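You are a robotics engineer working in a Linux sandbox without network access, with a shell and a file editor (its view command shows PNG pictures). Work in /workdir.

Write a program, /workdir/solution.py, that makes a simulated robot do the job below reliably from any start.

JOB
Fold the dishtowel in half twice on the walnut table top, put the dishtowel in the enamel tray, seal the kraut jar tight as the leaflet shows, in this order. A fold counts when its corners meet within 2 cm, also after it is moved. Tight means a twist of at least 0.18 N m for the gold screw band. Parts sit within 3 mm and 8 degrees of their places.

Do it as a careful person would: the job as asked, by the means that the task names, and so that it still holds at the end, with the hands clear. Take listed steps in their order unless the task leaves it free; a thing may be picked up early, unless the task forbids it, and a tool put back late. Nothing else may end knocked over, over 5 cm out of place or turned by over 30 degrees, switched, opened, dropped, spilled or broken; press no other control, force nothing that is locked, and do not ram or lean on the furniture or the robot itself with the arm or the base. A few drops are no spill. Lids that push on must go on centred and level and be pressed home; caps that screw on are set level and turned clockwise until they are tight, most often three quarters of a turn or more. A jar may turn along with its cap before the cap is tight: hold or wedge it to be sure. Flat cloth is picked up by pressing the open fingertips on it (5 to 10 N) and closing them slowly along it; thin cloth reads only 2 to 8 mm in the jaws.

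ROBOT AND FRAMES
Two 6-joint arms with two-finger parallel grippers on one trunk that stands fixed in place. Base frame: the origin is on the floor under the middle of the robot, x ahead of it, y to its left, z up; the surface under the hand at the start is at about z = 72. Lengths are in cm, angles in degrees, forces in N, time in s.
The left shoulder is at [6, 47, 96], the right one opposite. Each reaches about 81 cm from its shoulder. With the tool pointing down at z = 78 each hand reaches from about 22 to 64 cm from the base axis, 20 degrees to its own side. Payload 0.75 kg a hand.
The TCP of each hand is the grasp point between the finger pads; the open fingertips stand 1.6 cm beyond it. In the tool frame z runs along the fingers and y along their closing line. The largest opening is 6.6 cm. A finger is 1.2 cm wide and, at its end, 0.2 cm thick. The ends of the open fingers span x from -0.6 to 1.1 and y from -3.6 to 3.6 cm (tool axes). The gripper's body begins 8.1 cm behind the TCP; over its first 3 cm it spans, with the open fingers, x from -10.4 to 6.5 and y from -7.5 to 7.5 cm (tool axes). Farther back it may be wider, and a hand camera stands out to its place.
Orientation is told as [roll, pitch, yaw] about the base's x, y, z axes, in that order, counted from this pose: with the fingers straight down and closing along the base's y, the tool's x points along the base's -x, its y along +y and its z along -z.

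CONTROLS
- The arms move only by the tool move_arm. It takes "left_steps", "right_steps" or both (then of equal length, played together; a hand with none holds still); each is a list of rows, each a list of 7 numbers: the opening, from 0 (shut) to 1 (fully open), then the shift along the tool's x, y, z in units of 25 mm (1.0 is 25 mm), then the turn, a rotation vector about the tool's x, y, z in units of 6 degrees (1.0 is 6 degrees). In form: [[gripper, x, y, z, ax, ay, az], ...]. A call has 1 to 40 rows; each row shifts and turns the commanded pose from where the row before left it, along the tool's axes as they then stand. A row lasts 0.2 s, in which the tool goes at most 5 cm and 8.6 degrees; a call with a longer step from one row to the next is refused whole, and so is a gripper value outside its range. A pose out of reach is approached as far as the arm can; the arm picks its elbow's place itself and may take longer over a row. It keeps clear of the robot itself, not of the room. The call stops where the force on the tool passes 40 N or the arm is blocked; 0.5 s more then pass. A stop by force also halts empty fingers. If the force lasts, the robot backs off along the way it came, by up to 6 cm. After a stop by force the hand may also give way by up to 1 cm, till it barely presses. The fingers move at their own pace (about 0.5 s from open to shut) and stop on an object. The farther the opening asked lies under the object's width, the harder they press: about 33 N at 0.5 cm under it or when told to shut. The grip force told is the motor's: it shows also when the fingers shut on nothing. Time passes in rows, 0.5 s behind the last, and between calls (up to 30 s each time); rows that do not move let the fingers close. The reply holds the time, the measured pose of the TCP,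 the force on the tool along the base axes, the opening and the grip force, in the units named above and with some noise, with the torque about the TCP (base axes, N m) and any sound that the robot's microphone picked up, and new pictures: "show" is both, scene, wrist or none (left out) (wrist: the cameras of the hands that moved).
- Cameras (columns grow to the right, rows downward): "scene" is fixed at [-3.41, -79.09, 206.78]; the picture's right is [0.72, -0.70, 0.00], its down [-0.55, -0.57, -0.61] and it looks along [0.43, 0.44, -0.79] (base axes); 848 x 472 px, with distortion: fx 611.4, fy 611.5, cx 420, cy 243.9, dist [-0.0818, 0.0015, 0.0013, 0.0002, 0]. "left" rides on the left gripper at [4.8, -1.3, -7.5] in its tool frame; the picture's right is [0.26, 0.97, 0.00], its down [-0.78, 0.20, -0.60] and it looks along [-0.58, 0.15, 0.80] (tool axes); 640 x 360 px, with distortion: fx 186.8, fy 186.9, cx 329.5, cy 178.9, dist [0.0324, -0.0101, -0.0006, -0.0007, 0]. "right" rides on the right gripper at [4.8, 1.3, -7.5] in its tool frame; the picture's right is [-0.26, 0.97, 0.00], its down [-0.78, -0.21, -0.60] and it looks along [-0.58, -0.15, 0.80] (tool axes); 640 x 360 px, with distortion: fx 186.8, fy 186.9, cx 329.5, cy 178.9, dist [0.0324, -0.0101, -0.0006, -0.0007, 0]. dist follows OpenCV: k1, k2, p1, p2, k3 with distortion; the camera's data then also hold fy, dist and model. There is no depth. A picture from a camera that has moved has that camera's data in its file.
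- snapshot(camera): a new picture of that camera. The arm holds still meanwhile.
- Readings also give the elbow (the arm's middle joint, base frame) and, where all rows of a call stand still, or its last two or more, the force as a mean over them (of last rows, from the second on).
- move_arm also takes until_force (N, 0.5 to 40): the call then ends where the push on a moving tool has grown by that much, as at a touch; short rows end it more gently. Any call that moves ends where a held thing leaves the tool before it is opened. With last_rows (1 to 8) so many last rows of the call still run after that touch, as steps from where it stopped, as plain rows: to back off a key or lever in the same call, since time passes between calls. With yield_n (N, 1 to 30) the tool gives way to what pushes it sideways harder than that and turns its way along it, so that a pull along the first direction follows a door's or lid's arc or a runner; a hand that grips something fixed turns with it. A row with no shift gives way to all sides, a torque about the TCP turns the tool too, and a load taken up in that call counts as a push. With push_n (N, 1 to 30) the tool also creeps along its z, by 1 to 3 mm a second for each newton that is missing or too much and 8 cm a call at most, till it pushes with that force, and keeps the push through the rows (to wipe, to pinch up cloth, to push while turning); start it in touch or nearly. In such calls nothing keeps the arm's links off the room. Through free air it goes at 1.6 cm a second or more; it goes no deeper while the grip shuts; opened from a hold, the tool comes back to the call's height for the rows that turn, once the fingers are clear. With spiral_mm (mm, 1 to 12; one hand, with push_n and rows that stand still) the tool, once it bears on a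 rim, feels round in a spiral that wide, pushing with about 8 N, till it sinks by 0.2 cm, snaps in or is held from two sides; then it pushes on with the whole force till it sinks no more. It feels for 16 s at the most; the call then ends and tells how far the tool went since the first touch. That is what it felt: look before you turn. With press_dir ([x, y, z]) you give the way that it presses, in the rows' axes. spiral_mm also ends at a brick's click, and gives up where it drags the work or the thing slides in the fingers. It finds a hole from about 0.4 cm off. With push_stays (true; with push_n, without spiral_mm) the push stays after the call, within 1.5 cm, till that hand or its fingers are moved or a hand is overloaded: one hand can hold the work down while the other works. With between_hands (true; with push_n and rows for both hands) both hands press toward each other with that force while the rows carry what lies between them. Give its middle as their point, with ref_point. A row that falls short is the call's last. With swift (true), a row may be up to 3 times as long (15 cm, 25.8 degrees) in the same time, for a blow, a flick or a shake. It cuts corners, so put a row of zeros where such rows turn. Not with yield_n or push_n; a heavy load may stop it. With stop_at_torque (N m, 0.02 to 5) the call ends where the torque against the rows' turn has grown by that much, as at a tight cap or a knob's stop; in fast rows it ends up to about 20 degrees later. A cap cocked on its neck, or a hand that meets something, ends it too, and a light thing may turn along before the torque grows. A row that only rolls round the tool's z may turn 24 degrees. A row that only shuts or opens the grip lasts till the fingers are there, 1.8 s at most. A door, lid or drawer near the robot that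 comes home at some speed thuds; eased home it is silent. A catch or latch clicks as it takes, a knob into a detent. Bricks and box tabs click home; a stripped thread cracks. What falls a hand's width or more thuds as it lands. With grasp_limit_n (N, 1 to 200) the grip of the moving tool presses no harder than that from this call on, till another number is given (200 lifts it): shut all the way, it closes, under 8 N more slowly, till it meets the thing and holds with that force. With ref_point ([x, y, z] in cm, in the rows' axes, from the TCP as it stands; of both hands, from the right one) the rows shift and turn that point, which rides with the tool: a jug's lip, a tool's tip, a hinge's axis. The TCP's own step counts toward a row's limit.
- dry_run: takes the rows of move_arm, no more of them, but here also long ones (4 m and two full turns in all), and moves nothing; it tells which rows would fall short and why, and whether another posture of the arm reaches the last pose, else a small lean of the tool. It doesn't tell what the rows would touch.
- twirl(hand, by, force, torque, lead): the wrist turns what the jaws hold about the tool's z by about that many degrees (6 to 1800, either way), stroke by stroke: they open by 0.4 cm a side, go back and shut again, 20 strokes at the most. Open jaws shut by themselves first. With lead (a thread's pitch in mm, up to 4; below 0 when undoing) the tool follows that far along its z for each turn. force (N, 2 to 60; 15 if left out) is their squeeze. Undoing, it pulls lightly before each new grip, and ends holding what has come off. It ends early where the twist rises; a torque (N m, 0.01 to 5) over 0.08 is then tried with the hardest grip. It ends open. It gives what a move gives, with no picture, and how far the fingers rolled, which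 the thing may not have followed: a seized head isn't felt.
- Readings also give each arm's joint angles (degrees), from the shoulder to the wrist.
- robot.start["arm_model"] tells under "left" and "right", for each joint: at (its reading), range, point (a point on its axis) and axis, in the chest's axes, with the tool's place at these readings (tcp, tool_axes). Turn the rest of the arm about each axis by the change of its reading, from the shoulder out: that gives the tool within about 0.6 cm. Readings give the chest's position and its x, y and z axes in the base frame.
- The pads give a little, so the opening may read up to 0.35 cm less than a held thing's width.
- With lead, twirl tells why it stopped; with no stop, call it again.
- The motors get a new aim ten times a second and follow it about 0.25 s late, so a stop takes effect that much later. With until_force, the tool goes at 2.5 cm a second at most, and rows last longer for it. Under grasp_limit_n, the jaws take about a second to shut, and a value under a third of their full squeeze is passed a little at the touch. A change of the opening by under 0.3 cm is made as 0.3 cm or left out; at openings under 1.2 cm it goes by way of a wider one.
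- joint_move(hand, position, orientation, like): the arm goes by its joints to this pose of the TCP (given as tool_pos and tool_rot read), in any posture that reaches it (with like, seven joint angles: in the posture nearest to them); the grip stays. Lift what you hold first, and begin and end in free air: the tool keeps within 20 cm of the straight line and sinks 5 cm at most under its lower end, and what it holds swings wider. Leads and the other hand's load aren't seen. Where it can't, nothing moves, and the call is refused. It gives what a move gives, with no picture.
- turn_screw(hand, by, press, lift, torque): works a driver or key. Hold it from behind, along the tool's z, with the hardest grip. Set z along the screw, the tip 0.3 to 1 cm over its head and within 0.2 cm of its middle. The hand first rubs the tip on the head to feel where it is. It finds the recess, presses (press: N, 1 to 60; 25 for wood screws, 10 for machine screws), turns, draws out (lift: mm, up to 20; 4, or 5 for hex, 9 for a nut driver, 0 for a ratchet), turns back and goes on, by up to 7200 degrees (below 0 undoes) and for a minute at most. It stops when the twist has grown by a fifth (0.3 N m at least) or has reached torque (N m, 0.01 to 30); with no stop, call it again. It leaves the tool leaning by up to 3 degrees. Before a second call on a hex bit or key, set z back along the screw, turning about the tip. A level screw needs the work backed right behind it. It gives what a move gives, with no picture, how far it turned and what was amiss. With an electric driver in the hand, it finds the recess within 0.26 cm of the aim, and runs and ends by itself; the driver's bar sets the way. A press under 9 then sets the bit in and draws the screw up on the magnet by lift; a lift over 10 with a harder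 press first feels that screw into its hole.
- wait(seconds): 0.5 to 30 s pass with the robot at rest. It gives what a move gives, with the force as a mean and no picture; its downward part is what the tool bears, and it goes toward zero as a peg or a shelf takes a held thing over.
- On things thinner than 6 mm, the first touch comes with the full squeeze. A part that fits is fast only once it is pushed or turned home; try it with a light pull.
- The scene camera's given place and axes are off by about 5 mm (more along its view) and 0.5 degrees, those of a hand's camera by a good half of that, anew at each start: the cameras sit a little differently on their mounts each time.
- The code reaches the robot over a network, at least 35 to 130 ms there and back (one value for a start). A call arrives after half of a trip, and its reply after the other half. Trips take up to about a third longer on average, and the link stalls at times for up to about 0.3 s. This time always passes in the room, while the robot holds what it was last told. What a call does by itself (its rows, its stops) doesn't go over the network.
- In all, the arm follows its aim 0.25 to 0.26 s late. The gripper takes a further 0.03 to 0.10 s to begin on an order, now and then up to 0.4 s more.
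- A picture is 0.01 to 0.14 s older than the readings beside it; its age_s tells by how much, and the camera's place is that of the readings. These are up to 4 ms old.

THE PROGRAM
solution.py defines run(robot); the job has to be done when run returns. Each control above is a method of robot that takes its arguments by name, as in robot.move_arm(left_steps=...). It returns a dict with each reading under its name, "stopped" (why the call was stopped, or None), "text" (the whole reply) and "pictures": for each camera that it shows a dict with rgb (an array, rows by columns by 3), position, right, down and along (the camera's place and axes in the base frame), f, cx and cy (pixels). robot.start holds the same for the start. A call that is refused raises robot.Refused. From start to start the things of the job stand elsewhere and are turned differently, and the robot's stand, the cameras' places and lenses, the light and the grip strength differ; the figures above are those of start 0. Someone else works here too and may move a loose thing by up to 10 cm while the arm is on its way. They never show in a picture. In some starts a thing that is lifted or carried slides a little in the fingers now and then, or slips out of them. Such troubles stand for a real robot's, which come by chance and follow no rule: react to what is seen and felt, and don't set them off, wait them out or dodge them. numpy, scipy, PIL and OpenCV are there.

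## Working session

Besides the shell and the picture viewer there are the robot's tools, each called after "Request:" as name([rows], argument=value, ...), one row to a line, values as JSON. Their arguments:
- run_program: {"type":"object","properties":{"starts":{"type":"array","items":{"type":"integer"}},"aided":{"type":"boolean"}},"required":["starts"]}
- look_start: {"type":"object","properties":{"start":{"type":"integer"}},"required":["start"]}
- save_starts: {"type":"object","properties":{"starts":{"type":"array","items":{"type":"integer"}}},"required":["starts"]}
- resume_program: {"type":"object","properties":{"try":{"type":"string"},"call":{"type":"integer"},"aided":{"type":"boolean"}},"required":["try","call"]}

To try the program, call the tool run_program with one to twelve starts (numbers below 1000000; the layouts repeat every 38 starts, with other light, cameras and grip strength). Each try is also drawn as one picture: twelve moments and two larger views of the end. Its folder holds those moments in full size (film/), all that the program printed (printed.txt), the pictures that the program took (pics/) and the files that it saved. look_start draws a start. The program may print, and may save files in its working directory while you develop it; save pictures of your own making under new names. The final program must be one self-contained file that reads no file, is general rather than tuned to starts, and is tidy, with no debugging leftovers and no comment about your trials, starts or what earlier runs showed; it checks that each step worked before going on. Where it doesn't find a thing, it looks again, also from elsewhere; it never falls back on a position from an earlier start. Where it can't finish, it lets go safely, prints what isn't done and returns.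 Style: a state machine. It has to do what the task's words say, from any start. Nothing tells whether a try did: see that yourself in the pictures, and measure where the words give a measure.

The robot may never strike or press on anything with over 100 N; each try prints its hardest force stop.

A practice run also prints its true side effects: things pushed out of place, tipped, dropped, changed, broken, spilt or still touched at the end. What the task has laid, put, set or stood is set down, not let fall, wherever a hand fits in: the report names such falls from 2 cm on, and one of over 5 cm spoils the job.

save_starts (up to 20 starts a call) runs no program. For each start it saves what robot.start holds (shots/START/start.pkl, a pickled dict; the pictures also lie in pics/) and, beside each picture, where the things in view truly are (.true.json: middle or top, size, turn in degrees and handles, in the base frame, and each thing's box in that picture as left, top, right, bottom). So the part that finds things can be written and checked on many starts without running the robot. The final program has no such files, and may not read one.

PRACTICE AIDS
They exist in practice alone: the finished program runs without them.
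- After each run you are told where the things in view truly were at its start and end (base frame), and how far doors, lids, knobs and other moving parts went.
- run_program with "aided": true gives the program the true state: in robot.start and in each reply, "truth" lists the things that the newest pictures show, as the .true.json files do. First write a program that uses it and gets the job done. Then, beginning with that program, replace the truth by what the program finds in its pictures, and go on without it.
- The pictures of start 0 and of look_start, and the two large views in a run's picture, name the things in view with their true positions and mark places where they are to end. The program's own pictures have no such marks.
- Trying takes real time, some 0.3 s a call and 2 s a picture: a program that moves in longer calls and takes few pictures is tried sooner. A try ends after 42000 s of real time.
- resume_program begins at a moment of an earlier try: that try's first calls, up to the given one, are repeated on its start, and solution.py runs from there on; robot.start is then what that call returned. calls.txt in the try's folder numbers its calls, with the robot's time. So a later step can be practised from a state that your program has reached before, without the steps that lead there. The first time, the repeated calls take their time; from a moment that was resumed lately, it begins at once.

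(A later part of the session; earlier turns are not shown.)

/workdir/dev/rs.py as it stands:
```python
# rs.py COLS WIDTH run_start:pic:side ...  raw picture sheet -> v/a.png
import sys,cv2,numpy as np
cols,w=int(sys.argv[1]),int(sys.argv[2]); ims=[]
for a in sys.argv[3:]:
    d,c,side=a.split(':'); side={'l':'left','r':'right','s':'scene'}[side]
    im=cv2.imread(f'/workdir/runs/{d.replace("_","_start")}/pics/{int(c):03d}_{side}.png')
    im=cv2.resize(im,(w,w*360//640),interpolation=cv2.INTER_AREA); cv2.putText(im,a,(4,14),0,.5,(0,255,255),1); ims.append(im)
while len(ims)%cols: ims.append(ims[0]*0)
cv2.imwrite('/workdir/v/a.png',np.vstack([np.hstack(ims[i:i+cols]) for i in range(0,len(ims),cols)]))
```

```bash
cd /workdir; ls runs | cut -c1-3 | uniq -c | tail -22 | tr '\n' ' '; for d in runs/036_start* runs/035_start* runs/02[5-6]_start*; do [ -f $d/log.txt ] || continue; if grep -q "inspected chamber" $d/log.txt; then echo "== $d"; awk '/inspected chamber/{f=1} /inspected bell/{f=0} f' $d/log.txt | grep -E "\] (over|down|stir|sunk|let go|push|TROUBLE)" | cut -c1-130 | head -8; fi; done | head -120
```

```text
     12 025      12 026      12 027      12 028      12 029      12 030      12 031      12 032      12 033      12 034      11 035      12 036       1 037       1 038       1 039      12 040      12 041      12 042      12 043      12 044      12 045      12 046 == runs/036_start15
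[373 t774] over [ 0.06 -0.06  0.19] [ 7.  -4.5 -0.9] [-0.2 -0.3] z14.0 T3
[374 t775] down [ 0.04 -0.02  0.09] [ 7.13 -3.59  5.13] [-0.3 -0.2] z13.9 T3
[375 t780] stir 0.25 [0.11 0.07 0.07] [ 5.7 -2.3  4.1] [-0.2 -0.1] z13.8 T2
[376 t784] stir 0.33 [0.07 0.   0.05] [13.4 -6.7  6.1] [-0.3 -0.2] z13.8 T3
[377 t788] stir 0.40 [-0.01  0.07  0.06] [ 7.2 -1.8  5.6] [-0.3 -0.1] z13.8 T2
[378 t792] stir 0.47 [-0.05 -0.03  0.09] [2.2 0.1 5.1] [-0.4 -0.2] z13.9 T2
[379 t796] stir 0.55 [0.13 0.06 0.09] [ 6.  -1.9  3.9] [-0.2 -0.2] z13.9 T2
[380 t800] stir 0.62 [ 0.16  0.21 -0.02] [-5.4  5.6  1.7] [-0.1  0. ] z13.8 T2
== runs/036_start17
[324 t639] over [-0.01 -0.06  0.25] [-7.3  4.9 -2.2] [-0.1  0.1] z14.3 T1
[325 t640] down [ 0.01  0.05 -0.47] [ 8.55 -6.51  1.21] [-0.1  0.2] z13.6 T1
[326 t642] sunk [-0.01  0.01 -1.78] [11.57 -8.01  3.6 ] [-0.1  0.1] z12.3 T1
[330 t647] let go [-0.1  0.1] z12.3 T0
== runs/036_start21
[392 t723] over [ 0.04 -0.03  0.32] [-2.8  4.5 -1.7] [-0.1  0. ] z14.5 T0
[393 t724] down [-0.05 -0.04 -0.26] [ 1.52 -2.86  1.63] [-0.2  0. ] z13.9 T0
[394 t726] sunk [ 0.05  0.02 -1.66] [ 6.41 -7.36  2.54] [-0.1  0. ] z12.5 T0
[398 t731] let go [-0.1  0. ] z12.3 T1
== runs/036_start26
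[347 t694] over [-0.03  0.01  0.27] [  7.8 -12.9   1.3] [ 0.  -0.1] z14.3 T1
[348 t695] down [ 0.03  0.06 -0.35] [ 5.99 -9.58  2.69] [0. 0.] z13.7 T1
[349 t697] sunk [ 0.04  0.14 -1.52] [ 3.08 -6.38  2.8 ] [0.  0.1] z12.5 T1
[353 t702] let go [0. 0.] z12.3 T0
== runs/036_start29
[344 t714] over [-0.   -0.02  0.25] [-3.3  2.5 -2.2] [-0.1 -0.1] z14.4 T0
[345 t715] down [ 0.05  0.1  -0.16] [ 5.16 -4.55  2.6 ] [-0.1  0. ] z13.9 T0
[346 t720] stir 0.25 [ 0.03  0.09 -0.28] [ 5.9 -4.9  2. ] [-0.1  0. ] z13.8 T0
[347 t722] sunk [ 0.1   0.08 -1.34] [ 3.65 -5.25  3.58] [0. 0.] z12.8 T0
[351 t726] let go [0. 0.] z12.3 T1
== runs/036_start33
[430 t802] over [ 0.08 -0.04  0.34] [-2.2  1.3 -2.2] [-0.2  0. ] z14.6 T1
[431 t803] down [-0.01  0.08 -0.31] [ 4.74 -4.92  2.9 ] [-0.2  0. ] z13.9 T1
[432 t805] sunk [ 0.02  0.24 -1.68] [ 7.83 -7.33  4.32] [-0.1  0.1] z12.6 T1
[436 t810] let go [0. 0.] z12.3 T1
== runs/036_start39
[370 t734] over [0.07 0.02 0.28] [ 4.9 -2.5 -1.2] [0.1 0.1] z14.3 T1
[371 t736] down [-0.15 -0.08 -0.48] [10.04 -7.79  0.72] [-0.1  0. ] z13.6 T1
[372 t738] sunk [-0.15 -0.05 -1.72] [ 7.75 -4.57  1.87] [-0.1  0. ] z12.4 T1
[376 t743] let go [-0.1  0. ] z12.3 T0
== runs/035_start11
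[360 t662] over [-0.05 -0.01  0.24] [10.2 -7.9  0.2] [-0.3 -0.2] z14.2 T0
[361 t663] down [ 0.03  0.03 -0.42] [ 9.08 -6.92  2.35] [-0.2 -0.1] z13.5 T1
[362 t665] sunk [ 0.16 -0.01 -1.14] [ 3.41 -3.54  5.69] [-0.1 -0.1] z12.7 T1
[366 t670] let go [-0.2 -0.3] z12.2 T6
[384 t711] TROUBLE finish the jar does not keep its place
[386 t717] TROUBLE fetch the chamber is no longer there
[403 t738] over [0.06 0.05 0.23] [-1.3  2.4 -2.8] [0.  0.1] z14.2 T5
[404 t740] down [ 0.07  0.06 -0.07] [ 5.52 -7.24  7.28] [-0.1  0.1] z14.0 T2
```

```bash
cd /workdir; sed -n '/^class Arm/,$p' src/a_base.py
```

```text
class Arm:
    """Kinematics of one arm, with its calibration and an estimate of its joints' friction.

    A joint moves only once its command leads it by more than its friction holds. The lead
    needed is the middle of that dead band plus or minus its half width; both are tracked.
    """

    STIFFNESS = np.array([300.0, 300, 300, 60, 60, 60])     # N cm per degree
    HALF_BAND = np.array([0.16, 0.0, 0.45, 0.18, 0.25, 0.16])
    FINE_GAIN = np.array([4.0, 22, 6, 2, 2.5, 1.5])         # lead per degree still to go

    def __init__(self, name, reading):
        self.name = name
        model = reading["arm_model"][name]
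        chest = np.round(reading["chest position"], 1)
        self.home = np.array(model["at"])[JOINTS]
        self.limits = np.array(model["range"])[JOINTS]
        self.pivots = np.array(model["point"])[JOINTS] + chest
        self.hinges = unit(np.array(model["axis"])[JOINTS])
        self.tool = np.array(model["tcp"]) + chest, turn(turn_of(np.array(model["tool_axes"]).T))
        self.shoulder = self.pivots[1]
        self.hand = np.sign(self.hinges[0, 2])          # the arms are mirror images
        self.wrist_length = norm(self.tool[0] - self.pivots[4])
        self.span = norm(self.pivots[2] - self.shoulder) + norm(self.pivots[4] - self.pivots[2])
        self.offsets, self.sag, self.white = np.zeros(6), np.zeros(6), np.ones(3)
        self.band = np.zeros((6, 2))
        self.band_doubt = np.tile(np.diag([0.5, 0.04]) ** 2, (6, 1, 1))
        self.read(reading)
        self.opening = self.width
        self.forget_command()
        camera = reading["pictures"][name]
        position, axes = self.command
        self.mount = (axes.T @ (camera["position"] - position), axes.T @ camera_axes(camera))

    def forward(self, q):
        """Tool pose and Jacobian (per degree) for joint angles q."""
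        axes, shift, hinges, pivots = np.eye(3), np.zeros(3), [], []
        for hinge, pivot, change in zip(self.hinges, self.pivots, q - self.home):
            hinges.append(axes @ hinge)
            pivots.append(axes @ pivot + shift)
            step = turn(hinge * change)
            shift = shift + axes @ (pivot - step @ pivot)
            axes = axes @ step
        position, hinges = axes @ self.tool[0] + shift, np.array(hinges)
        levers = np.radians(np.cross(hinges, position - np.array(pivots)))
        return position, axes @ self.tool[1], np.vstack([levers.T, hinges.T])

    def inverse(self, position, axes, q):
        for _ in range(60):
            p, r, jacobian = self.forward(q)
            error = np.r_[position - p, turn_of(axes @ r.T)]
            if np.abs(error).max() < 1e-3:
                break
            step = np.linalg.solve(jacobian.T @ jacobian + 1e-5 * np.eye(6), jacobian.T @ error)
            q = q + step * min(1, 15 / np.abs(step).max())
        return q

    def levers(self, q):
        """Lever of the hand's weight about each joint."""
        _, axes, jacobian = self.forward(q)
        return -np.degrees(jacobian[2]) + np.cross(jacobian[3:].T, 11 * axes[:, 2])[:, 2]

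    def true_pose(self, q):
        return self.forward(q + self.offsets + self.sag * self.levers(q))[:2]

    def joints_for(self, position, axes, near=None):
        """Joint readings at which the tool truly has this pose."""
        if near is None:
            near = np.array([0.0, 15, 90, 0, 70, 0])
            near[0] = self.hand * bearing(position - self.wrist_length * axes[:, 2] - self.shoulder)
            upright = swing(axes[:, 2], -UP) @ axes
            near[5] = wrap(near[0] - self.hand * bearing(-upright[:, 0]))
        q = self.inverse(position, axes, near + self.offsets) - self.offsets
        return q - self.sag * self.levers(q)

    def stretch(self, position, axes):
        """How much the arm lacks of being straight."""
        return self.span - norm(position - self.wrist_length * axes[:, 2] - self.shoulder)

    def reaches(self, position, axes, spare=2.5):
        if self.stretch(position, axes) < spare:
            return False
        q = self.joints_for(position, axes)
        return bool(np.all((q > self.limits[:, 0] + 2) & (q < self.limits[:, 1] - 2)) and abs(q[3]) < 110 and q[4] > 18
                    and norm(self.true_pose(q)[0] - position) < 0.1)

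    @property
    def pose(self):
        return self.true_pose(self.q)

    def camera_pose(self, q):
        position, axes = self.true_pose(q)
        return position + axes @ self.mount[0], axes @ self.mount[1]

    def read(self, reading):
        """Take the joint angles, refined by the tool's pose, whose position has finer digits."""
        roll, pitch, yaw = reading[self.name + "_tool_rot"]
        q = np.array(reading[self.name + "_joint angles"])[JOINTS]
        position, axes, jacobian = self.forward(q)
        error = np.r_[reading[self.name + "_tool_pos"] - position, turn_of(tool_axes(yaw, -pitch, roll) @ axes.T)]
        weighted = jacobian.T * [25, 25, 25, 1, 1, 1]
        self.q = q + np.linalg.solve(weighted @ jacobian + np.eye(6), weighted @ error)
        self.width = reading[self.name + "_gripper_width"]
        self.force = np.array(reading.get(self.name + "_mean force", reading[self.name + "_wrist_force"]))
        self.torque = np.array(reading[self.name + "_wrist_torque"])

    def forget_command(self):
        """The robot has made the measured pose its commanded one."""
        self.aim = self.q.copy()
        self.command = self.forward(self.aim)[:2]
        self.goal, self.push = self.pose, np.zeros(3)
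        self.band[:, 0] = 0
        self.band_doubt[:, 0, :] = self.band_doubt[:, :, 0] = 0
        self.band_doubt[:, 0, 0] = 0.3 ** 2

    def dead_band(self, q):
        load = max(self.levers(q)[1], 10)
        middle = self.band[:, 0] + [0, 0.4 - 0.026 * load, 0.05, 0, -0.05, 0]
        half = self.band[:, 1] + self.HALF_BAND + [0, 0.026 * load, 0, 0, 0, 0]
        return middle, np.maximum(half, 0.03)

    def learn_friction(self, before):
        """Kalman update of the dead bands after a move through free air."""
        middle, half = self.dead_band(self.q)
        travel = min(norm(self.q - before), 40)
        self.band_doubt += np.diag([0.04 + 0.008 * travel, 0.001 * travel]) ** 2
        for j in np.flatnonzero(np.abs(self.stroke) > 0.25):
            row = np.array([1, np.sign(self.stroke[j])])
            surprise = self.farthest[j] - self.q[j] - row[1] * half[j] - middle[j]
            gain = self.band_doubt[j] @ row / (row @ self.band_doubt[j] @ row + 0.08 ** 2)
            self.band[j] += gain * surprise
            self.band_doubt[j] -= np.outer(gain, row @ self.band_doubt[j])
        self.band[:, 0] += 0.5 * (np.abs(self.stroke) <= 0.25) * np.clip(self.wanted - self.q, -0.15, 0.15)

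    def error(self):
        """How far the fingers are from their goal."""
        (p0, r0), (p1, r1) = self.pose, self.goal
        return norm(p1 - p0) + 2 * np.radians(norm(turn_of(r0.T @ r1)))

    def split_turn(self, pose):
        """The turn from the goal to a pose, as a swing and a spin that the wrist's range allows."""
        whole, spin = self.goal[1].T @ pose[1], 0.0
        if norm(turn_of(whole)) > (45 if abs(self.q[5]) < 125 else 8):
            spin = self.hand * (self.joints_for(*pose)[5] - self.joints_for(*self.goal)[5])
        return turn_of(whole @ turn(-UP * spin)), spin

    def turn_to(self, pose):
        rest, spin = self.split_turn(pose)
        return norm(rest + UP * spin)

    def path(self, pose, count):
        """Poses on the straight way from the goal to a pose, which becomes the goal."""
        (p0, r0), (p1, r1) = self.goal, pose
        rest, spin = self.split_turn(pose)
        self.goal = np.array(p1, float), r1
        return [(p0 + (p1 - p0) * t, r0 @ turn(rest * t) @ turn(UP * spin * t))
                for t in np.arange(1, count + 1) / count]

    def row_toward(self, aim, opening):
        """The longest allowed row toward these joint angles."""
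        self.aim = aim
        position, axes, _ = self.forward(aim)
        shift = self.command[1].T @ (position - self.command[0])
        spin = turn_of(self.command[1].T @ axes)
        share = 1 / max(1, norm(shift) / 4.9, norm(spin) / 8.5)
        self.arrived = share == 1
        self.command = self.command[0] + self.command[1] @ shift * share, self.command[1] @ turn(spin * share)
        return [float(np.clip(opening / JAWS, 0, 1)), *(shift * share / 2.5).tolist(), *(spin * share / 6).tolist()]

    def rows(self, poses, openings, pushes):
        """Rows that lead each joint by its friction, and by what makes the tool push as asked."""
        rows, q = [], self.q
        self.wanted, self.stroke = self.q, np.zeros(6)
        for pose, opening, push in zip(poses, openings, pushes):
            q = self.joints_for(*pose, q)
            step = q - self.wanted
            self.stroke = np.where(step * self.stroke < -1e-4, 0, self.stroke) + step
            self.wanted = q
            middle, half = self.dead_band(q)
            lead = middle + half * np.tanh(self.FINE_GAIN * self.stroke / half)
            lead += np.degrees(self.forward(q)[2][:3].T @ push) / self.STIFFNESS
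            rows.append(self.row_toward(q + lead, opening))
        while not self.arrived:
            rows.append(self.row_toward(self.aim, self.opening))
        self.farthest = self.aim
        return rows

    def stirring_rows(self, point, shift, radius, phase):
        """Rows that shift a point of the tool and swing it out and back in a level spiral.

        The motion comes mostly from the wrist, so that the big joints keep pressing down.
        """
        position, _, jacobian = self.forward(self.q)
        ease = np.array([0.3, 0, 0.1, 1, 1, 0])
        motion = jacobian[:3] + np.radians(np.cross(jacobian[3:].T, point - position)).T
        joints = ease[:, None] * np.linalg.pinv(motion * ease)
        centre = self.aim + joints @ shift
        offsets = [radius * np.sin(np.pi * step / 18) ** 0.6 * toward(phase + 55 * step) for step in range(1, 18)]
        return [self.row_toward(centre + joints @ offset, self.opening) for offset in offsets + [np.zeros(3)]]

    def rolling_rows(self, degrees, pace):
        """Rows that turn the last joint alone, clockwise as seen from behind the hand."""
        count, spin = int(np.ceil(abs(degrees) / pace)), turn(UP * degrees)
        self.command, self.goal = (self.command[0], self.command[1] @ spin), (self.goal[0], self.goal[1] @ spin)
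        self.aim = self.inverse(*self.command, self.aim + np.eye(6)[5] * self.hand * degrees)
        return [[float(self.opening / JAWS), 0, 0, 0, 0, 0, float(degrees / count / 6)]] * count

    def resting_row(self):
        """A row that takes the lead off the joints, which would else creep on."""
        return self.row_toward(self.wanted + self.dead_band(self.wanted)[0], self.opening)
```

```bash
cd /workdir; python3 dev/rs.py 4 480 046_32:200:l 046_32:202:l 046_32:211:l 046_32:217:l 046_32:219:l 046_32:222:l 046_32:234:l 046_32:236:l 046_32:245:l 046_32:249:l 046_32:251:l 046_32:263:l 046_32:266:l 046_32:279:l 046_32:282:l 046_32:290:l; sed -n '175,257p' runs/046_start32/calls.txt | awk '{printf "%s:%s:%s ", $1,$2,substr($4,1,1)}'; for s in 11 12; do awk '/inspected gasket/{f=1} f' runs/036_start$s/log.txt | cut -c1-170 | head -24; done
```

```text
175:431.9:m 176:433.1:m 177:434.9:m 178:436.3:m 179:441.0:m 180:442.2:m 181:443.6:m 182:444.7:m 183:446.3:m 184:448.4:m 185:451.9:m 186:458.1:m 187:463.1:m 188:468.8:m 189:470.1:m 190:471.3:m 191:472.5:m 192:473.7:m 193:474.9:m 194:475.9:m 195:480.3:m 196:481.5:m 197:482.5:m 198:484.1:m 199:489.4:m 200:494.5:m 201:502.4:m 202:503.7:m 203:504.9:m 204:506.1:m 205:507.3:m 206:508.5:m 207:509.5:m 208:512.3:m 209:514.0:m 210:515.5:m 211:516.5:m 212:518.1:m 213:526.0:m 214:531.0:m 215:538.8:m 216:540.0:m 217:541.3:m 218:542.5:m 219:543.7:m 220:545.1:m 221:546.2:m 222:551.0:m 223:552.2:m 224:553.2:m 225:554.8:m 226:562.8:m 227:567.8:m 228:575.7:m 229:577.0:m 230:578.2:m 231:579.4:m 232:580.6:m 233:581.8:m 234:583.0:m 235:584.3:m 236:585.3:m 237:590.4:m 238:591.6:m 239:592.6:m 240:594.2:m 241:602.2:m 242:607.5:m 243:612.9:m 244:614.2:m 245:615.4:m 246:616.6:m 247:617.8:m 248:619.0:m 249:620.0:m 250:622.8:m 251:624.4:m 252:625.9:m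 253:626.7:m 254:628.3:m 255:629.4:m 256:631.0:m 257:632.0:m [137 t356] inspected gasket [58.9 39.4 74.2] lean 0 m1.16 err [-0.26  0.16 -0.19] T0
[138 t359] low look gasket [58.9 39.4 74.1] lean 0 m1.19 err [-0.25  0.2  -0.27] T0
[143 t365] at grasp 0.06 [ 0.03 -0.04  1.69] [ 3.9 -1.3 -2.9]
[144 t367] gripped 4.99
[145 t368] load [0.04 0.11 1.69] [ 0.01 -0.   -1.  ] merit 1.06 w 4.99 gasket [58.9 39.5 76.1] lean 1 m1.06 err [-0.22  0.26 -0.26] T0
[146 t373]    STOP stopped in row 17 (left hand): the held thing left the tool; the commanded pose is now the measured one
[146 t373] TROUBLE fetch a move was cut short: stopped in row 17 (left hand): the held thing left the tool; the commanded pose is now the measured one
[146 t373] STATE regain_part
[150 t378] STATE fetch
[154 t392] inspected gasket [39.2 14.9 72.3] lean 0 m1.23 err [-19.85 -24.34  -4.1 ] T0
[155 t400] low look gasket [39.1 14.9 72.2] lean 0 m1.25 err [-19.98 -24.33  -4.22] T0
[158 t403] at grasp 0.05 [-0.51  0.    1.76] [-1.1  0.8 -0.3]
[159 t407] gripped 0.0
[162 t411] TROUBLE fetch the gasket is not in the fingers
[162 t411] STATE regain_part
[162 t411] STATE fetch
[164 t418] inspected gasket [39.3 14.9 72.3] lean 0 m1.23 err [-0.07  0.04  0.09] T180
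[165 t426] low look gasket [39.2 14.9 72.2] lean 0 m1.25 err [-0.19  0.04 -0.04] T180
[167 t429] at grasp 0.07 [-0.54 -0.01  1.8 ] [-0.6  1.2 -1. ]
[168 t433] gripped 0.0
[171 t437] TROUBLE fetch the gasket is not in the fingers
[171 t437] STATE regain_part
[171 t437] STATE fetch
[173 t444] inspected gasket [39.9 14.6 72.3] lean 0 m1.21 err [ 0.47 -0.25  0.11] T180
[121 t336] inspected gasket [52.3 43.4 74.3] lean 0 m0.94 err [ 0.19 -0.6  -0.09] T0
[122 t340] low look gasket [52.3 43.4 74.3] lean 0 m1.07 err [ 0.2  -0.58 -0.11] T0
[127 t346] at grasp 0.13 [0.09 0.03 1.81] [ 3.   0.1 -0.6]
[128 t348] gripped 4.97
[129 t349] load [0.1  0.03 1.72] [ 0.02 -0.   -1.  ] merit 0.99 w 4.97 gasket [52.1 43.4 75.9] lean 1 m0.99 err [ 0.23 -0.65 -0.06] T0
[130 t352]    STOP stopped in row 6 (left hand): the held thing left the tool; the commanded pose is now the measured one
[130 t352] TROUBLE fetch a move was cut short: stopped in row 6 (left hand): the held thing left the tool; the commanded pose is now the measured one
[130 t352] STATE regain_part
[134 t358] STATE fetch
[138 t370] inspected gasket [48.4 35.4 72.2] lean 0 m1.16 err [ 0.12 -0.62 -0.01] T0
[139 t376] low look gasket [48.4 35.4 72.2] lean 0 m1.21 err [ 0.1  -0.62 -0.01] T0
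[142 t379] at grasp 0.06 [-0.02  0.04  1.76] [ 2.  -0.4 -0.8]
[143 t383] gripped 2.35
[146 t387] TROUBLE fetch the gasket is not in the fingers
[146 t387] STATE regain_part
[146 t387] STATE fetch
[148 t391] inspected gasket [48.5 35.4 72.2] lean 0 m1.20 err [ 0.08 -0.61  0.  ] T0
[149 t397] low look gasket [48.5 35.4 72.2] lean 0 m1.20 err [ 0.07 -0.62 -0.  ] T0
[155 t404] at grasp 0.07 [0.06 0.01 1.76] [-4.4  2.3 -0.6]
[156 t407] gripped 2.32
[159 t411] TROUBLE fetch the gasket is not in the fingers
[159 t411] STATE regain_part
[159 t411] STATE fetch
[161 t416] inspected gasket [48.5 35.4 72.2] lean 0 m1.20 err [ 0.14 -0.62  0.02] T0
```

View /workdir/v/a.png

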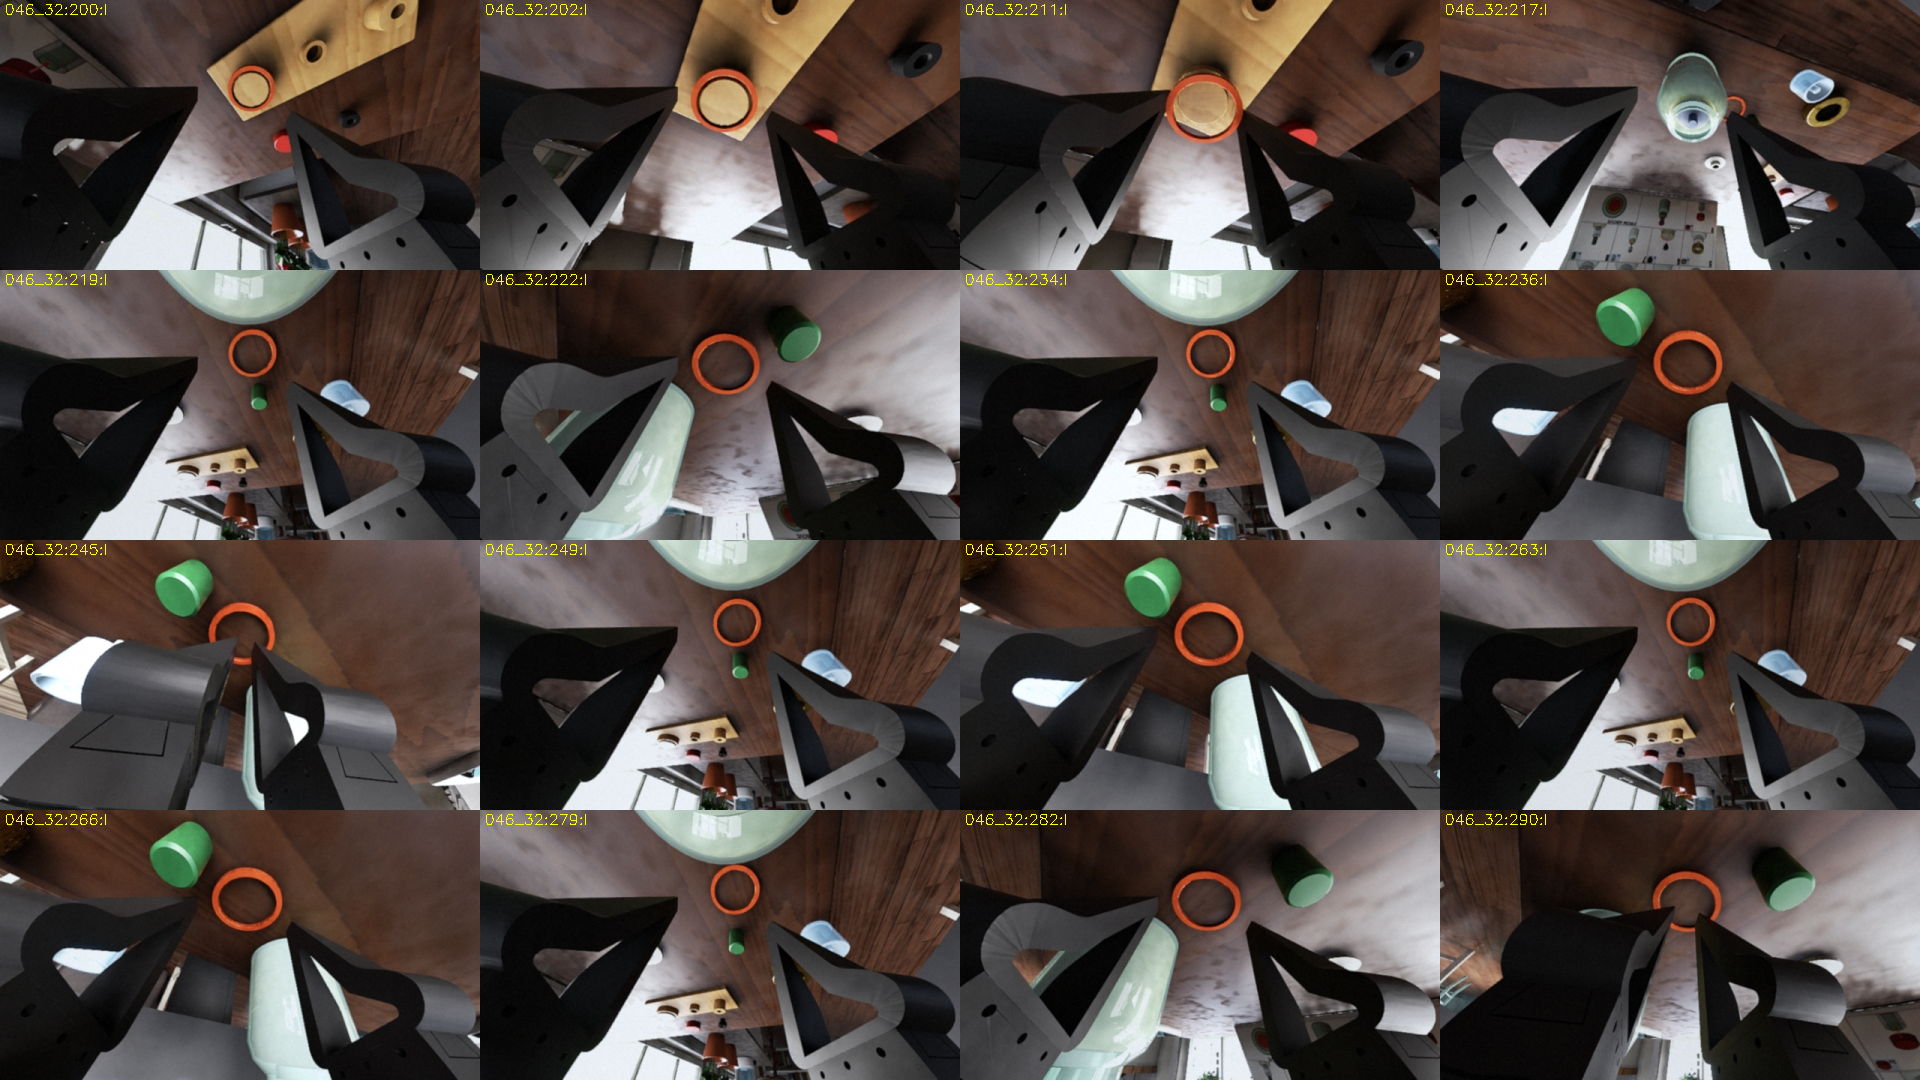

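```bash
cd /workdir; for s in 36 23 35; do echo "== $s"; python3 - $s <<'P'
import sys,re,os
d='/workdir/runs/046_start'+sys.argv[1]
L=[l.split() for l in open(d+'/calls.txt')]
t=[float(l[1]) for l in L]
print(' '.join(f"{l[0]}:{t[i]-t[i-1]:.1f}{'s' if l[3][0]=='s' else ''}" for i,l in enumerate(L) if 185<i<300))
print(' '.join(sorted(x[:5] for x in os.listdir(d+'/pics') if x.endswith('png') and 200<int(x[:3])<340)))
P
done; for s in 15 26 29 39 17 21 33; do echo == $s; grep -E "twist|TROUBLE" runs/036_start$s/log.txt | cut -c1-120; done
```

```text
== 36
187:1.3 188:1.2 189:1.4 190:5.0 191:2.2 192:1.2 193:0.2s 194:1.4 195:1.2 196:1.3 197:1.2 198:1.2 199:1.7 200:1.8 201:1.0 202:2.3 203:1.0 204:2.2 205:1.1 206:1.8 207:1.2 208:1.2 209:1.1 210:1.7 211:3.8 212:1.3 213:1.3 214:1.4 215:1.3 216:1.2 217:1.2 218:1.2 219:1.6 220:1.2 221:1.3 222:1.0 223:1.7 224:1.5 225:1.2 226:1.3 227:1.4 228:1.3 229:1.2 230:1.3 231:2.0 232:1.4 233:1.5 234:1.2 235:2.2 236:1.7 237:1.0 238:1.0 239:1.7 240:3.1 241:2.5 242:0.1s 243:2.4 244:0.3s 245:2.1 246:3.1 247:3.5 248:3.7 249:1.3 250:1.6 251:1.2 252:1.3 253:1.2 254:2.0 255:1.4 256:3.6 257:2.0 258:1.4 259:0.2s 260:1.4 261:1.2 262:1.3 263:1.2 264:1.2 265:1.7 266:1.4 267:1.1 268:1.2 269:1.0 270:1.6 271:1.7 272:2.5 273:0.1s 274:2.5 275:0.3s 276:1.9 277:1.4 278:1.2 279:2.8 280:1.7 281:1.2 282:2.5 283:0.1s 284:2.5 285:0.3s 286:2.2 287:3.9 288:3.5 289:3.7 290:1.3 291:1.8 292:1.3 293:1.2 294:1.8 295:1.5 296:4.2 297:2.1 298:1.2 299:0.1s 300:1.6
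204_l 206_l 208_r 211_l 212_l 213_l 220_l 224_l 225_r 245_l 259_l 274_l 277_l 279_r 281_l 282_l 283_l 290_l 294_l 295_r 307_l 309_l 311_r 318_l 320_l 322_r 324_l 325_l 326_l 333_l 336_l 337_r
== 23
187:2.1 188:4.6 189:3.5 190:3.1 191:1.2 192:1.3 193:1.4 194:1.3 195:1.2 196:1.2 197:1.2 198:1.4 199:4.9 200:2.0 201:1.2 202:0.2s 203:1.4 204:1.2 205:1.2 206:1.2 207:1.2 208:1.6 209:4.2 210:1.8 211:1.0 212:2.2 213:1.0 214:2.2 215:1.0 216:2.0 217:1.2 218:1.2 219:1.1 220:1.6 221:3.8 222:1.2 223:1.2 224:1.3 225:1.2 226:1.4 227:1.2 228:1.2 229:1.7 230:1.3 231:1.4 232:1.0 233:1.4 234:1.0 235:1.4 236:1.0 237:1.4 238:1.2 239:1.2 240:1.0 241:1.7 242:3.2 243:1.2 244:1.3 245:1.4 246:1.2 247:1.2 248:1.4 249:1.8 250:1.5 251:1.9 252:1.0 253:1.2 254:1.0 255:1.6 256:1.0 257:1.2 258:1.3 259:1.2 260:1.4 261:1.4 262:1.2 263:1.2 264:1.9 265:1.4 266:1.8 267:1.0 268:1.0 269:1.0 270:1.6 271:3.9 272:2.4 273:0.1s 274:2.4 275:0.2s 276:2.0 277:2.7 278:3.4 279:4.2 280:1.3 281:1.4 282:2.4 283:1.4 284:3.1 285:2.0 286:1.4 287:0.1s 288:1.4 289:1.2 290:1.2 291:1.2 292:1.2 293:1.8 294:1.4 295:1.0 296:1.2 297:1.0 298:1.7 299:2.0 300:2.4
201_l 202_r 214_l 216_l 218_r 220_l 221_l 223_l 231_l 234_l 235_r 257_l 279_l 294_l 308_l 310_l 313_r 315_l 316_l 317_l 321_l 324_l 325_r 338_l
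== 35
187:1.2 188:1.2 189:1.2 190:1.2 191:1.4 192:1.0 193:1.0 194:1.0 195:1.6 196:1.7 197:2.4 198:0.1s 199:2.4 200:0.2s 201:2.2 202:2.5 203:3.4 204:3.4 205:1.4 206:1.2 207:1.4 208:1.2 209:1.4 210:4.8 211:2.1 212:1.1 213:0.2s 214:1.4 215:1.2 216:1.2 217:1.2 218:1.2 219:1.6 220:1.8 221:1.0 222:2.2 223:1.0 224:2.3 225:1.0 226:2.0 227:1.2 228:1.2 229:1.0 230:1.6 231:3.8 232:1.2 233:1.3 234:1.4 235:1.2 236:1.3 237:1.2 238:1.2 239:1.2 240:1.4 241:1.0 242:1.4 243:1.0 244:1.4 245:1.0 246:1.4 247:1.2 248:1.3 249:1.0 250:1.6 251:3.2 252:1.2 253:1.2 254:1.5 255:1.2 256:1.2 257:1.2 258:1.7 259:1.4 260:2.2 261:1.4 262:1.2 263:1.0 264:1.6 265:3.7 266:2.4 267:0.1s 268:2.4 269:0.3s 270:1.9 271:3.9 272:2.0 273:7.4 274:1.2 275:1.2 276:1.5 277:1.1 278:1.3 279:1.2 280:2.7 281:1.4 282:6.2 283:2.0 284:1.4 285:0.1s 286:1.4 287:1.2 288:1.2 289:1.2 290:1.2 291:2.3 292:2.2 293:1.0 294:1.2 295:1.0 296:1.6 297:1.8 298:2.4 299:0.1s 300:2.5
202_l 203_l 205_l 213_l 216_l 217_r 229_l 231_l 233_r 235_l 236_l 238_l 243_l 246_l 247_r 267_l 288_l 302_l 304_l 306_r 308_l 309_l 310_l 319_l 322_l 323_r 336_l 338_l
== 15
[138 t359] TROUBLE insert the weight does not go in
[247 t553] twist 110 6 40 -0.13 -0.5 0.0 8.1 -77.0 -95.0 [0.  0.1] z10.9 T0
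[249 t556] twist 110 6 -70 -0.14 -0.67 0.08 11.8 173.0 -95.0 [0. 0.] z10.7 T0
[251 t559] twist 90 6 -160 -0.08 -0.75 0.05 7.4 83.0 -95.0 [0. 0.] z10.7 T0
[266 t581] twist 60 6 95 -0.15 -0.78 0.04 14.1 26.0 -95.0 [0. 0.] z10.6 T0
[268 t583] twist 60 6 35 -0.05 -0.85 -0.01 15.3 -33.0 -95.0 [0. 0.] z10.5 T0
[270 t585] twist 60 6 -25 -0.09 -0.97 0.03 16.4 -93.0 -95.0 [0. 0.] z10.5 T0
[272 t588] twist 60 6 -85 -0.1 -1.09 0.26 16.3 -152.0 -95.0 [0. 0.] z10.4 T0
[287 t609] twist 15 11 141 -0.27 -1.23 0.38 19.2 -166.0 -108.0 [0. 0.] z10.4 T0
[381 t805] TROUBLE insert the chamber does not go in
== 26
[216 t494] twist 110 6 45 -0.15 -0.3 0.01 9.3 178.0 81.0 [0. 0.] z10.9 T0
[218 t497] twist 110 6 -65 -0.14 -0.45 0.09 13.7 68.0 81.0 [0. 0.] z10.7 T0
[220 t500] twist 95 6 -160 -0.09 -0.55 0.06 14.0 -27.0 81.0 [0.1 0. ] z10.6 T0
[231 t516] twist 60 6 93 -0.07 -0.57 0.07 14.9 -88.0 78.0 [0. 0.] z10.6 T0
[233 t518] twist 60 6 33 -0.08 -0.66 0.09 16.9 -148.0 78.0 [0. 0.] z10.5 T0
[235 t521] twist 60 6 -27 -0.12 -0.8 0.15 15.8 152.0 78.0 [0. 0.] z10.4 T0
[248 t538] twist 15 11 139 -0.04 -0.96 0.12 20.2 137.0 78.0 [0. 0.] z10.4 T0
[250 t541] twist 15 15 123 -0.11 -1.47 0.1 21.8 122.0 78.0 [0. 0.] z10.4 T0
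[252 t543] twist 15 18 122 -0.01 -2.25 -0.13 2.0 120.0 76.0 [0. 0.] z10.4 T0
[252 t543] TROUBLE screw the fingers have slid off the band
[267 t562] twist 15 11 138 -0.02 -0.73 0.09 10.8 106.0 77.0 [0. 0.] z10.4 T0
[269 t564] twist 15 15 123 -0.17 -1.83 0.17 16.1 99.0 72.0 [0.  0.1] z10.4 T0
[271 t566] twist 15 18 121 -0.02 -2.31 -0.2 2.0 97.0 73.0 [0. 0.] z10.4 T0
[271 t566] TROUBLE screw the fingers have slid off the band
[284 t583] twist 15 11 140 -0.47 -1.56 0.43 15.6 92.0 70.0 [0. 0.] z10.4 T0
== 29
[239 t537] twist 110 6 49 -0.16 -0.38 0.09 11.5 -32.0 20.0 [0. 0.] z10.9 T0
[241 t540] twist 110 6 -60 -0.13 -0.56 0.16 6.3 -142.0 14.0 [0. 0.] z10.8 T0
[243 t543] twist 100 6 -160 -0.13 -0.68 0.04 11.3 118.0 14.0 [0. 0.] z10.6 T0
[257 t563] twist 60 6 93 -0.24 -0.74 0.02 13.4 61.0 14.0 [0. 0.] z10.6 T0
[259 t566] twist 60 6 33 -0.15 -0.97 0.16 15.8 3.0 14.0 [0. 0.] z10.5 T0
[261 t568] twist 60 6 -27 -0.17 -1.18 0.15 16.1 -56.0 14.0 [0. 0.] z10.5 T0
[263 t571] twist 60 6 -86 -0.11 -1.31 0.33 11.0 -115.0 12.0 [0. 0.] z10.4 T0
[276 t590] twist 15 11 139 -0.33 -1.43 0.44 15.2 -129.0 -1.0 [0. 0.] z10.4 T0
== 39
[224 t495] twist 110 6 38 -0.15 -0.43 0.02 10.4 -96.0 75.0 [0. 0.] z10.9 T0
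[226 t498] twist 110 6 -72 -0.14 -0.61 0.05 15.3 155.0 75.0 [0. 0.] z10.7 T0
[228 t501] twist 88 6 -160 -0.12 -0.76 0.1 12.9 67.0 75.0 [0. 0.] z10.7 T0
[244 t523] twist 60 6 93 -0.1 -0.62 0.05 16.0 8.0 75.0 [0. 0.] z10.6 T0
[246 t525] twist 60 6 33 -0.07 -0.72 0.1 16.7 -52.0 75.0 [0. 0.] z10.5 T0
[248 t527] twist 60 6 -27 -0.1 -0.83 0.08 13.0 -112.0 75.0 [0. 0.] z10.5 T0
[250 t530] twist 60 6 -86 -0.04 -0.9 0.3 14.4 -171.0 75.0 [0. 0.] z10.4 T0
[264 t550] twist 15 11 139 -0.7 -1.69 0.24 14.5 -177.0 69.0 [0. 0.] z10.4 T0
[266 t553] twist 15 15 131 0.04 -2.18 -0.13 2.7 179.0 66.0 [0. 0.] z10.4 T0
[266 t553] TROUBLE screw the fingers have slid off the band
[280 t570] twist 15 11 144 -0.18 -1.11 -0.29 2.4 173.0 60.0 [0. 0.] z10.4 T0
== 17
[197 t436] twist 110 6 44 -0.13 -0.4 0.04 9.9 -105.0 165.0 [0. 0.] z10.9 T0
[199 t439] twist 110 6 -66 -0.11 -0.66 0.12 13.5 145.0 164.0 [0. 0.] z10.7 T0
[201 t442] twist 94 6 -160 -0.12 -0.79 0.12 16.3 51.0 164.0 [0. 0.] z10.6 T0
[213 t459] twist 60 6 95 -0.14 -0.71 0.08 15.7 -8.0 164.0 [0. 0.] z10.6 T0
[215 t462] twist 60 6 34 -0.06 -0.79 0.08 17.2 -69.0 164.0 [0. 0.] z10.5 T0
[217 t464] twist 60 6 -25 -0.07 -0.86 0.1 13.1 -129.0 164.0 [0. 0.] z10.4 T0
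[219 t466] twist 60 6 -84 -0.1 -1.07 0.37 14.5 173.0 158.0 [0. 0.] z10.4 T0
[232 t485] twist 15 11 140 -0.62 -2.09 0.24 11.4 165.0 149.0 [0. 0.] z10.4 T0
[232 t485] TROUBLE screw the fingers have slid off the band
[248 t505] twist 15 11 145 -0.09 -0.92 -0.19 3.2 156.0 141.0 [0. 0.] z10.4 T0
== 21
[65 t183] TROUBLE take_end the strip's end is not in the fingers
[80 t207] TROUBLE take_end_again the strip's end is not in the fingers
[95 t231] TROUBLE take_end_again the strip's end is not in the fingers
[110 t255] TROUBLE take_end_again the strip's end is not in the fingers
[125 t279] TROUBLE take_end_again the strip's end is not in the fingers
[140 t303] TROUBLE take_end_again the strip's end is not in the fingers
[283 t554] twist 110 6 56 -0.17 -0.49 0.07 11.0 -165.0 -76.0 [0. 0.] z10.9 T0
[285 t557] twist 110 6 -54 -0.18 -0.68 0.11 14.9 84.0 -76.0 [0. 0.] z10.7 T0
[287 t560] twist 106 6 -160 -0.19 -0.89 0.15 12.5 -23.0 -76.0 [0. 0.] z10.6 T0
[300 t579] twist 60 6 101 -0.03 -0.58 0.05 14.0 -83.0 -77.0 [0. 0.] z10.6 T0
[302 t582] twist 60 6 40 -0.1 -0.69 0.07 21.5 -143.0 -77.0 [0. 0.] z10.5 T0
[304 t584] twist 60 6 -20 -0.07 -0.76 0.15 18.4 157.0 -77.0 [0. 0.] z10.4 T0
[306 t586] twist 60 6 -79 -0.09 -0.86 0.34 15.9 98.0 -98.0 [0. 0.] z10.4 T0
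[321 t608] twist 15 11 147 -0.43 -1.22 0.55 18.7 86.0 -110.0 [0. 0.] z10.4 T0
== 33
[26 t110] TROUBLE make_room there is no way to move the band
[29 t117] TROUBLE make_room there is no way to move the band
[51 t167] TROUBLE take_end the strip's end is not in the fingers
[66 t190] TROUBLE take_end_again the strip's end is not in the fingers
[81 t214] TROUBLE take_end_again the strip's end is not in the fingers
[96 t237] TROUBLE take_end_again the strip's end is not in the fingers
[111 t261] TROUBLE take_end_again the strip's end is not in the fingers
[126 t284] TROUBLE take_end_again the strip's end is not in the fingers
[306 t606] twist 110 6 41 -0.12 -0.5 0.16 6.4 -129.0 -90.0 [0. 0.] z10.9 T0
[308 t610] twist 110 6 -70 -0.19 -0.72 0.04 16.4 122.0 -90.0 [0. 0.] z10.7 T0
[310 t612] twist 90 6 -160 -0.14 -0.87 0.08 16.7 31.0 -90.0 [0. 0.] z10.6 T0
[326 t636] twist 60 6 91 -0.1 -0.61 0.03 19.2 -28.0 -89.0 [0. 0.] z10.6 T0
[328 t638] twist 60 6 31 -0.05 -0.68 0.05 16.3 -88.0 -89.0 [0. 0.] z10.5 T0
[330 t641] twist 60 6 -29 -0.09 -0.77 0.06 22.3 -148.0 -90.0 [0. 0.] z10.5 T0
[332 t643] twist 60 6 -87 -0.06 -0.86 0.4 17.7 153.0 -92.0 [0. 0.] z10.4 T0
[346 t663] twist 15 11 137 -0.76 -1.85 0.32 14.8 150.0 -95.0 [0. 0.] z10.4 T0
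[348 t666] twist 15 15 132 -0.01 -2.21 -0.14 3.3 146.0 -100.0 [0. 0.] z10.4 T0
[348 t666] TROUBLE screw the fingers have slid off the band
[362 t684] twist 15 11 143 -0.11 -1.03 -0.23 1.7 139.0 -106.0 [0. 0.] z10.4 T0
```

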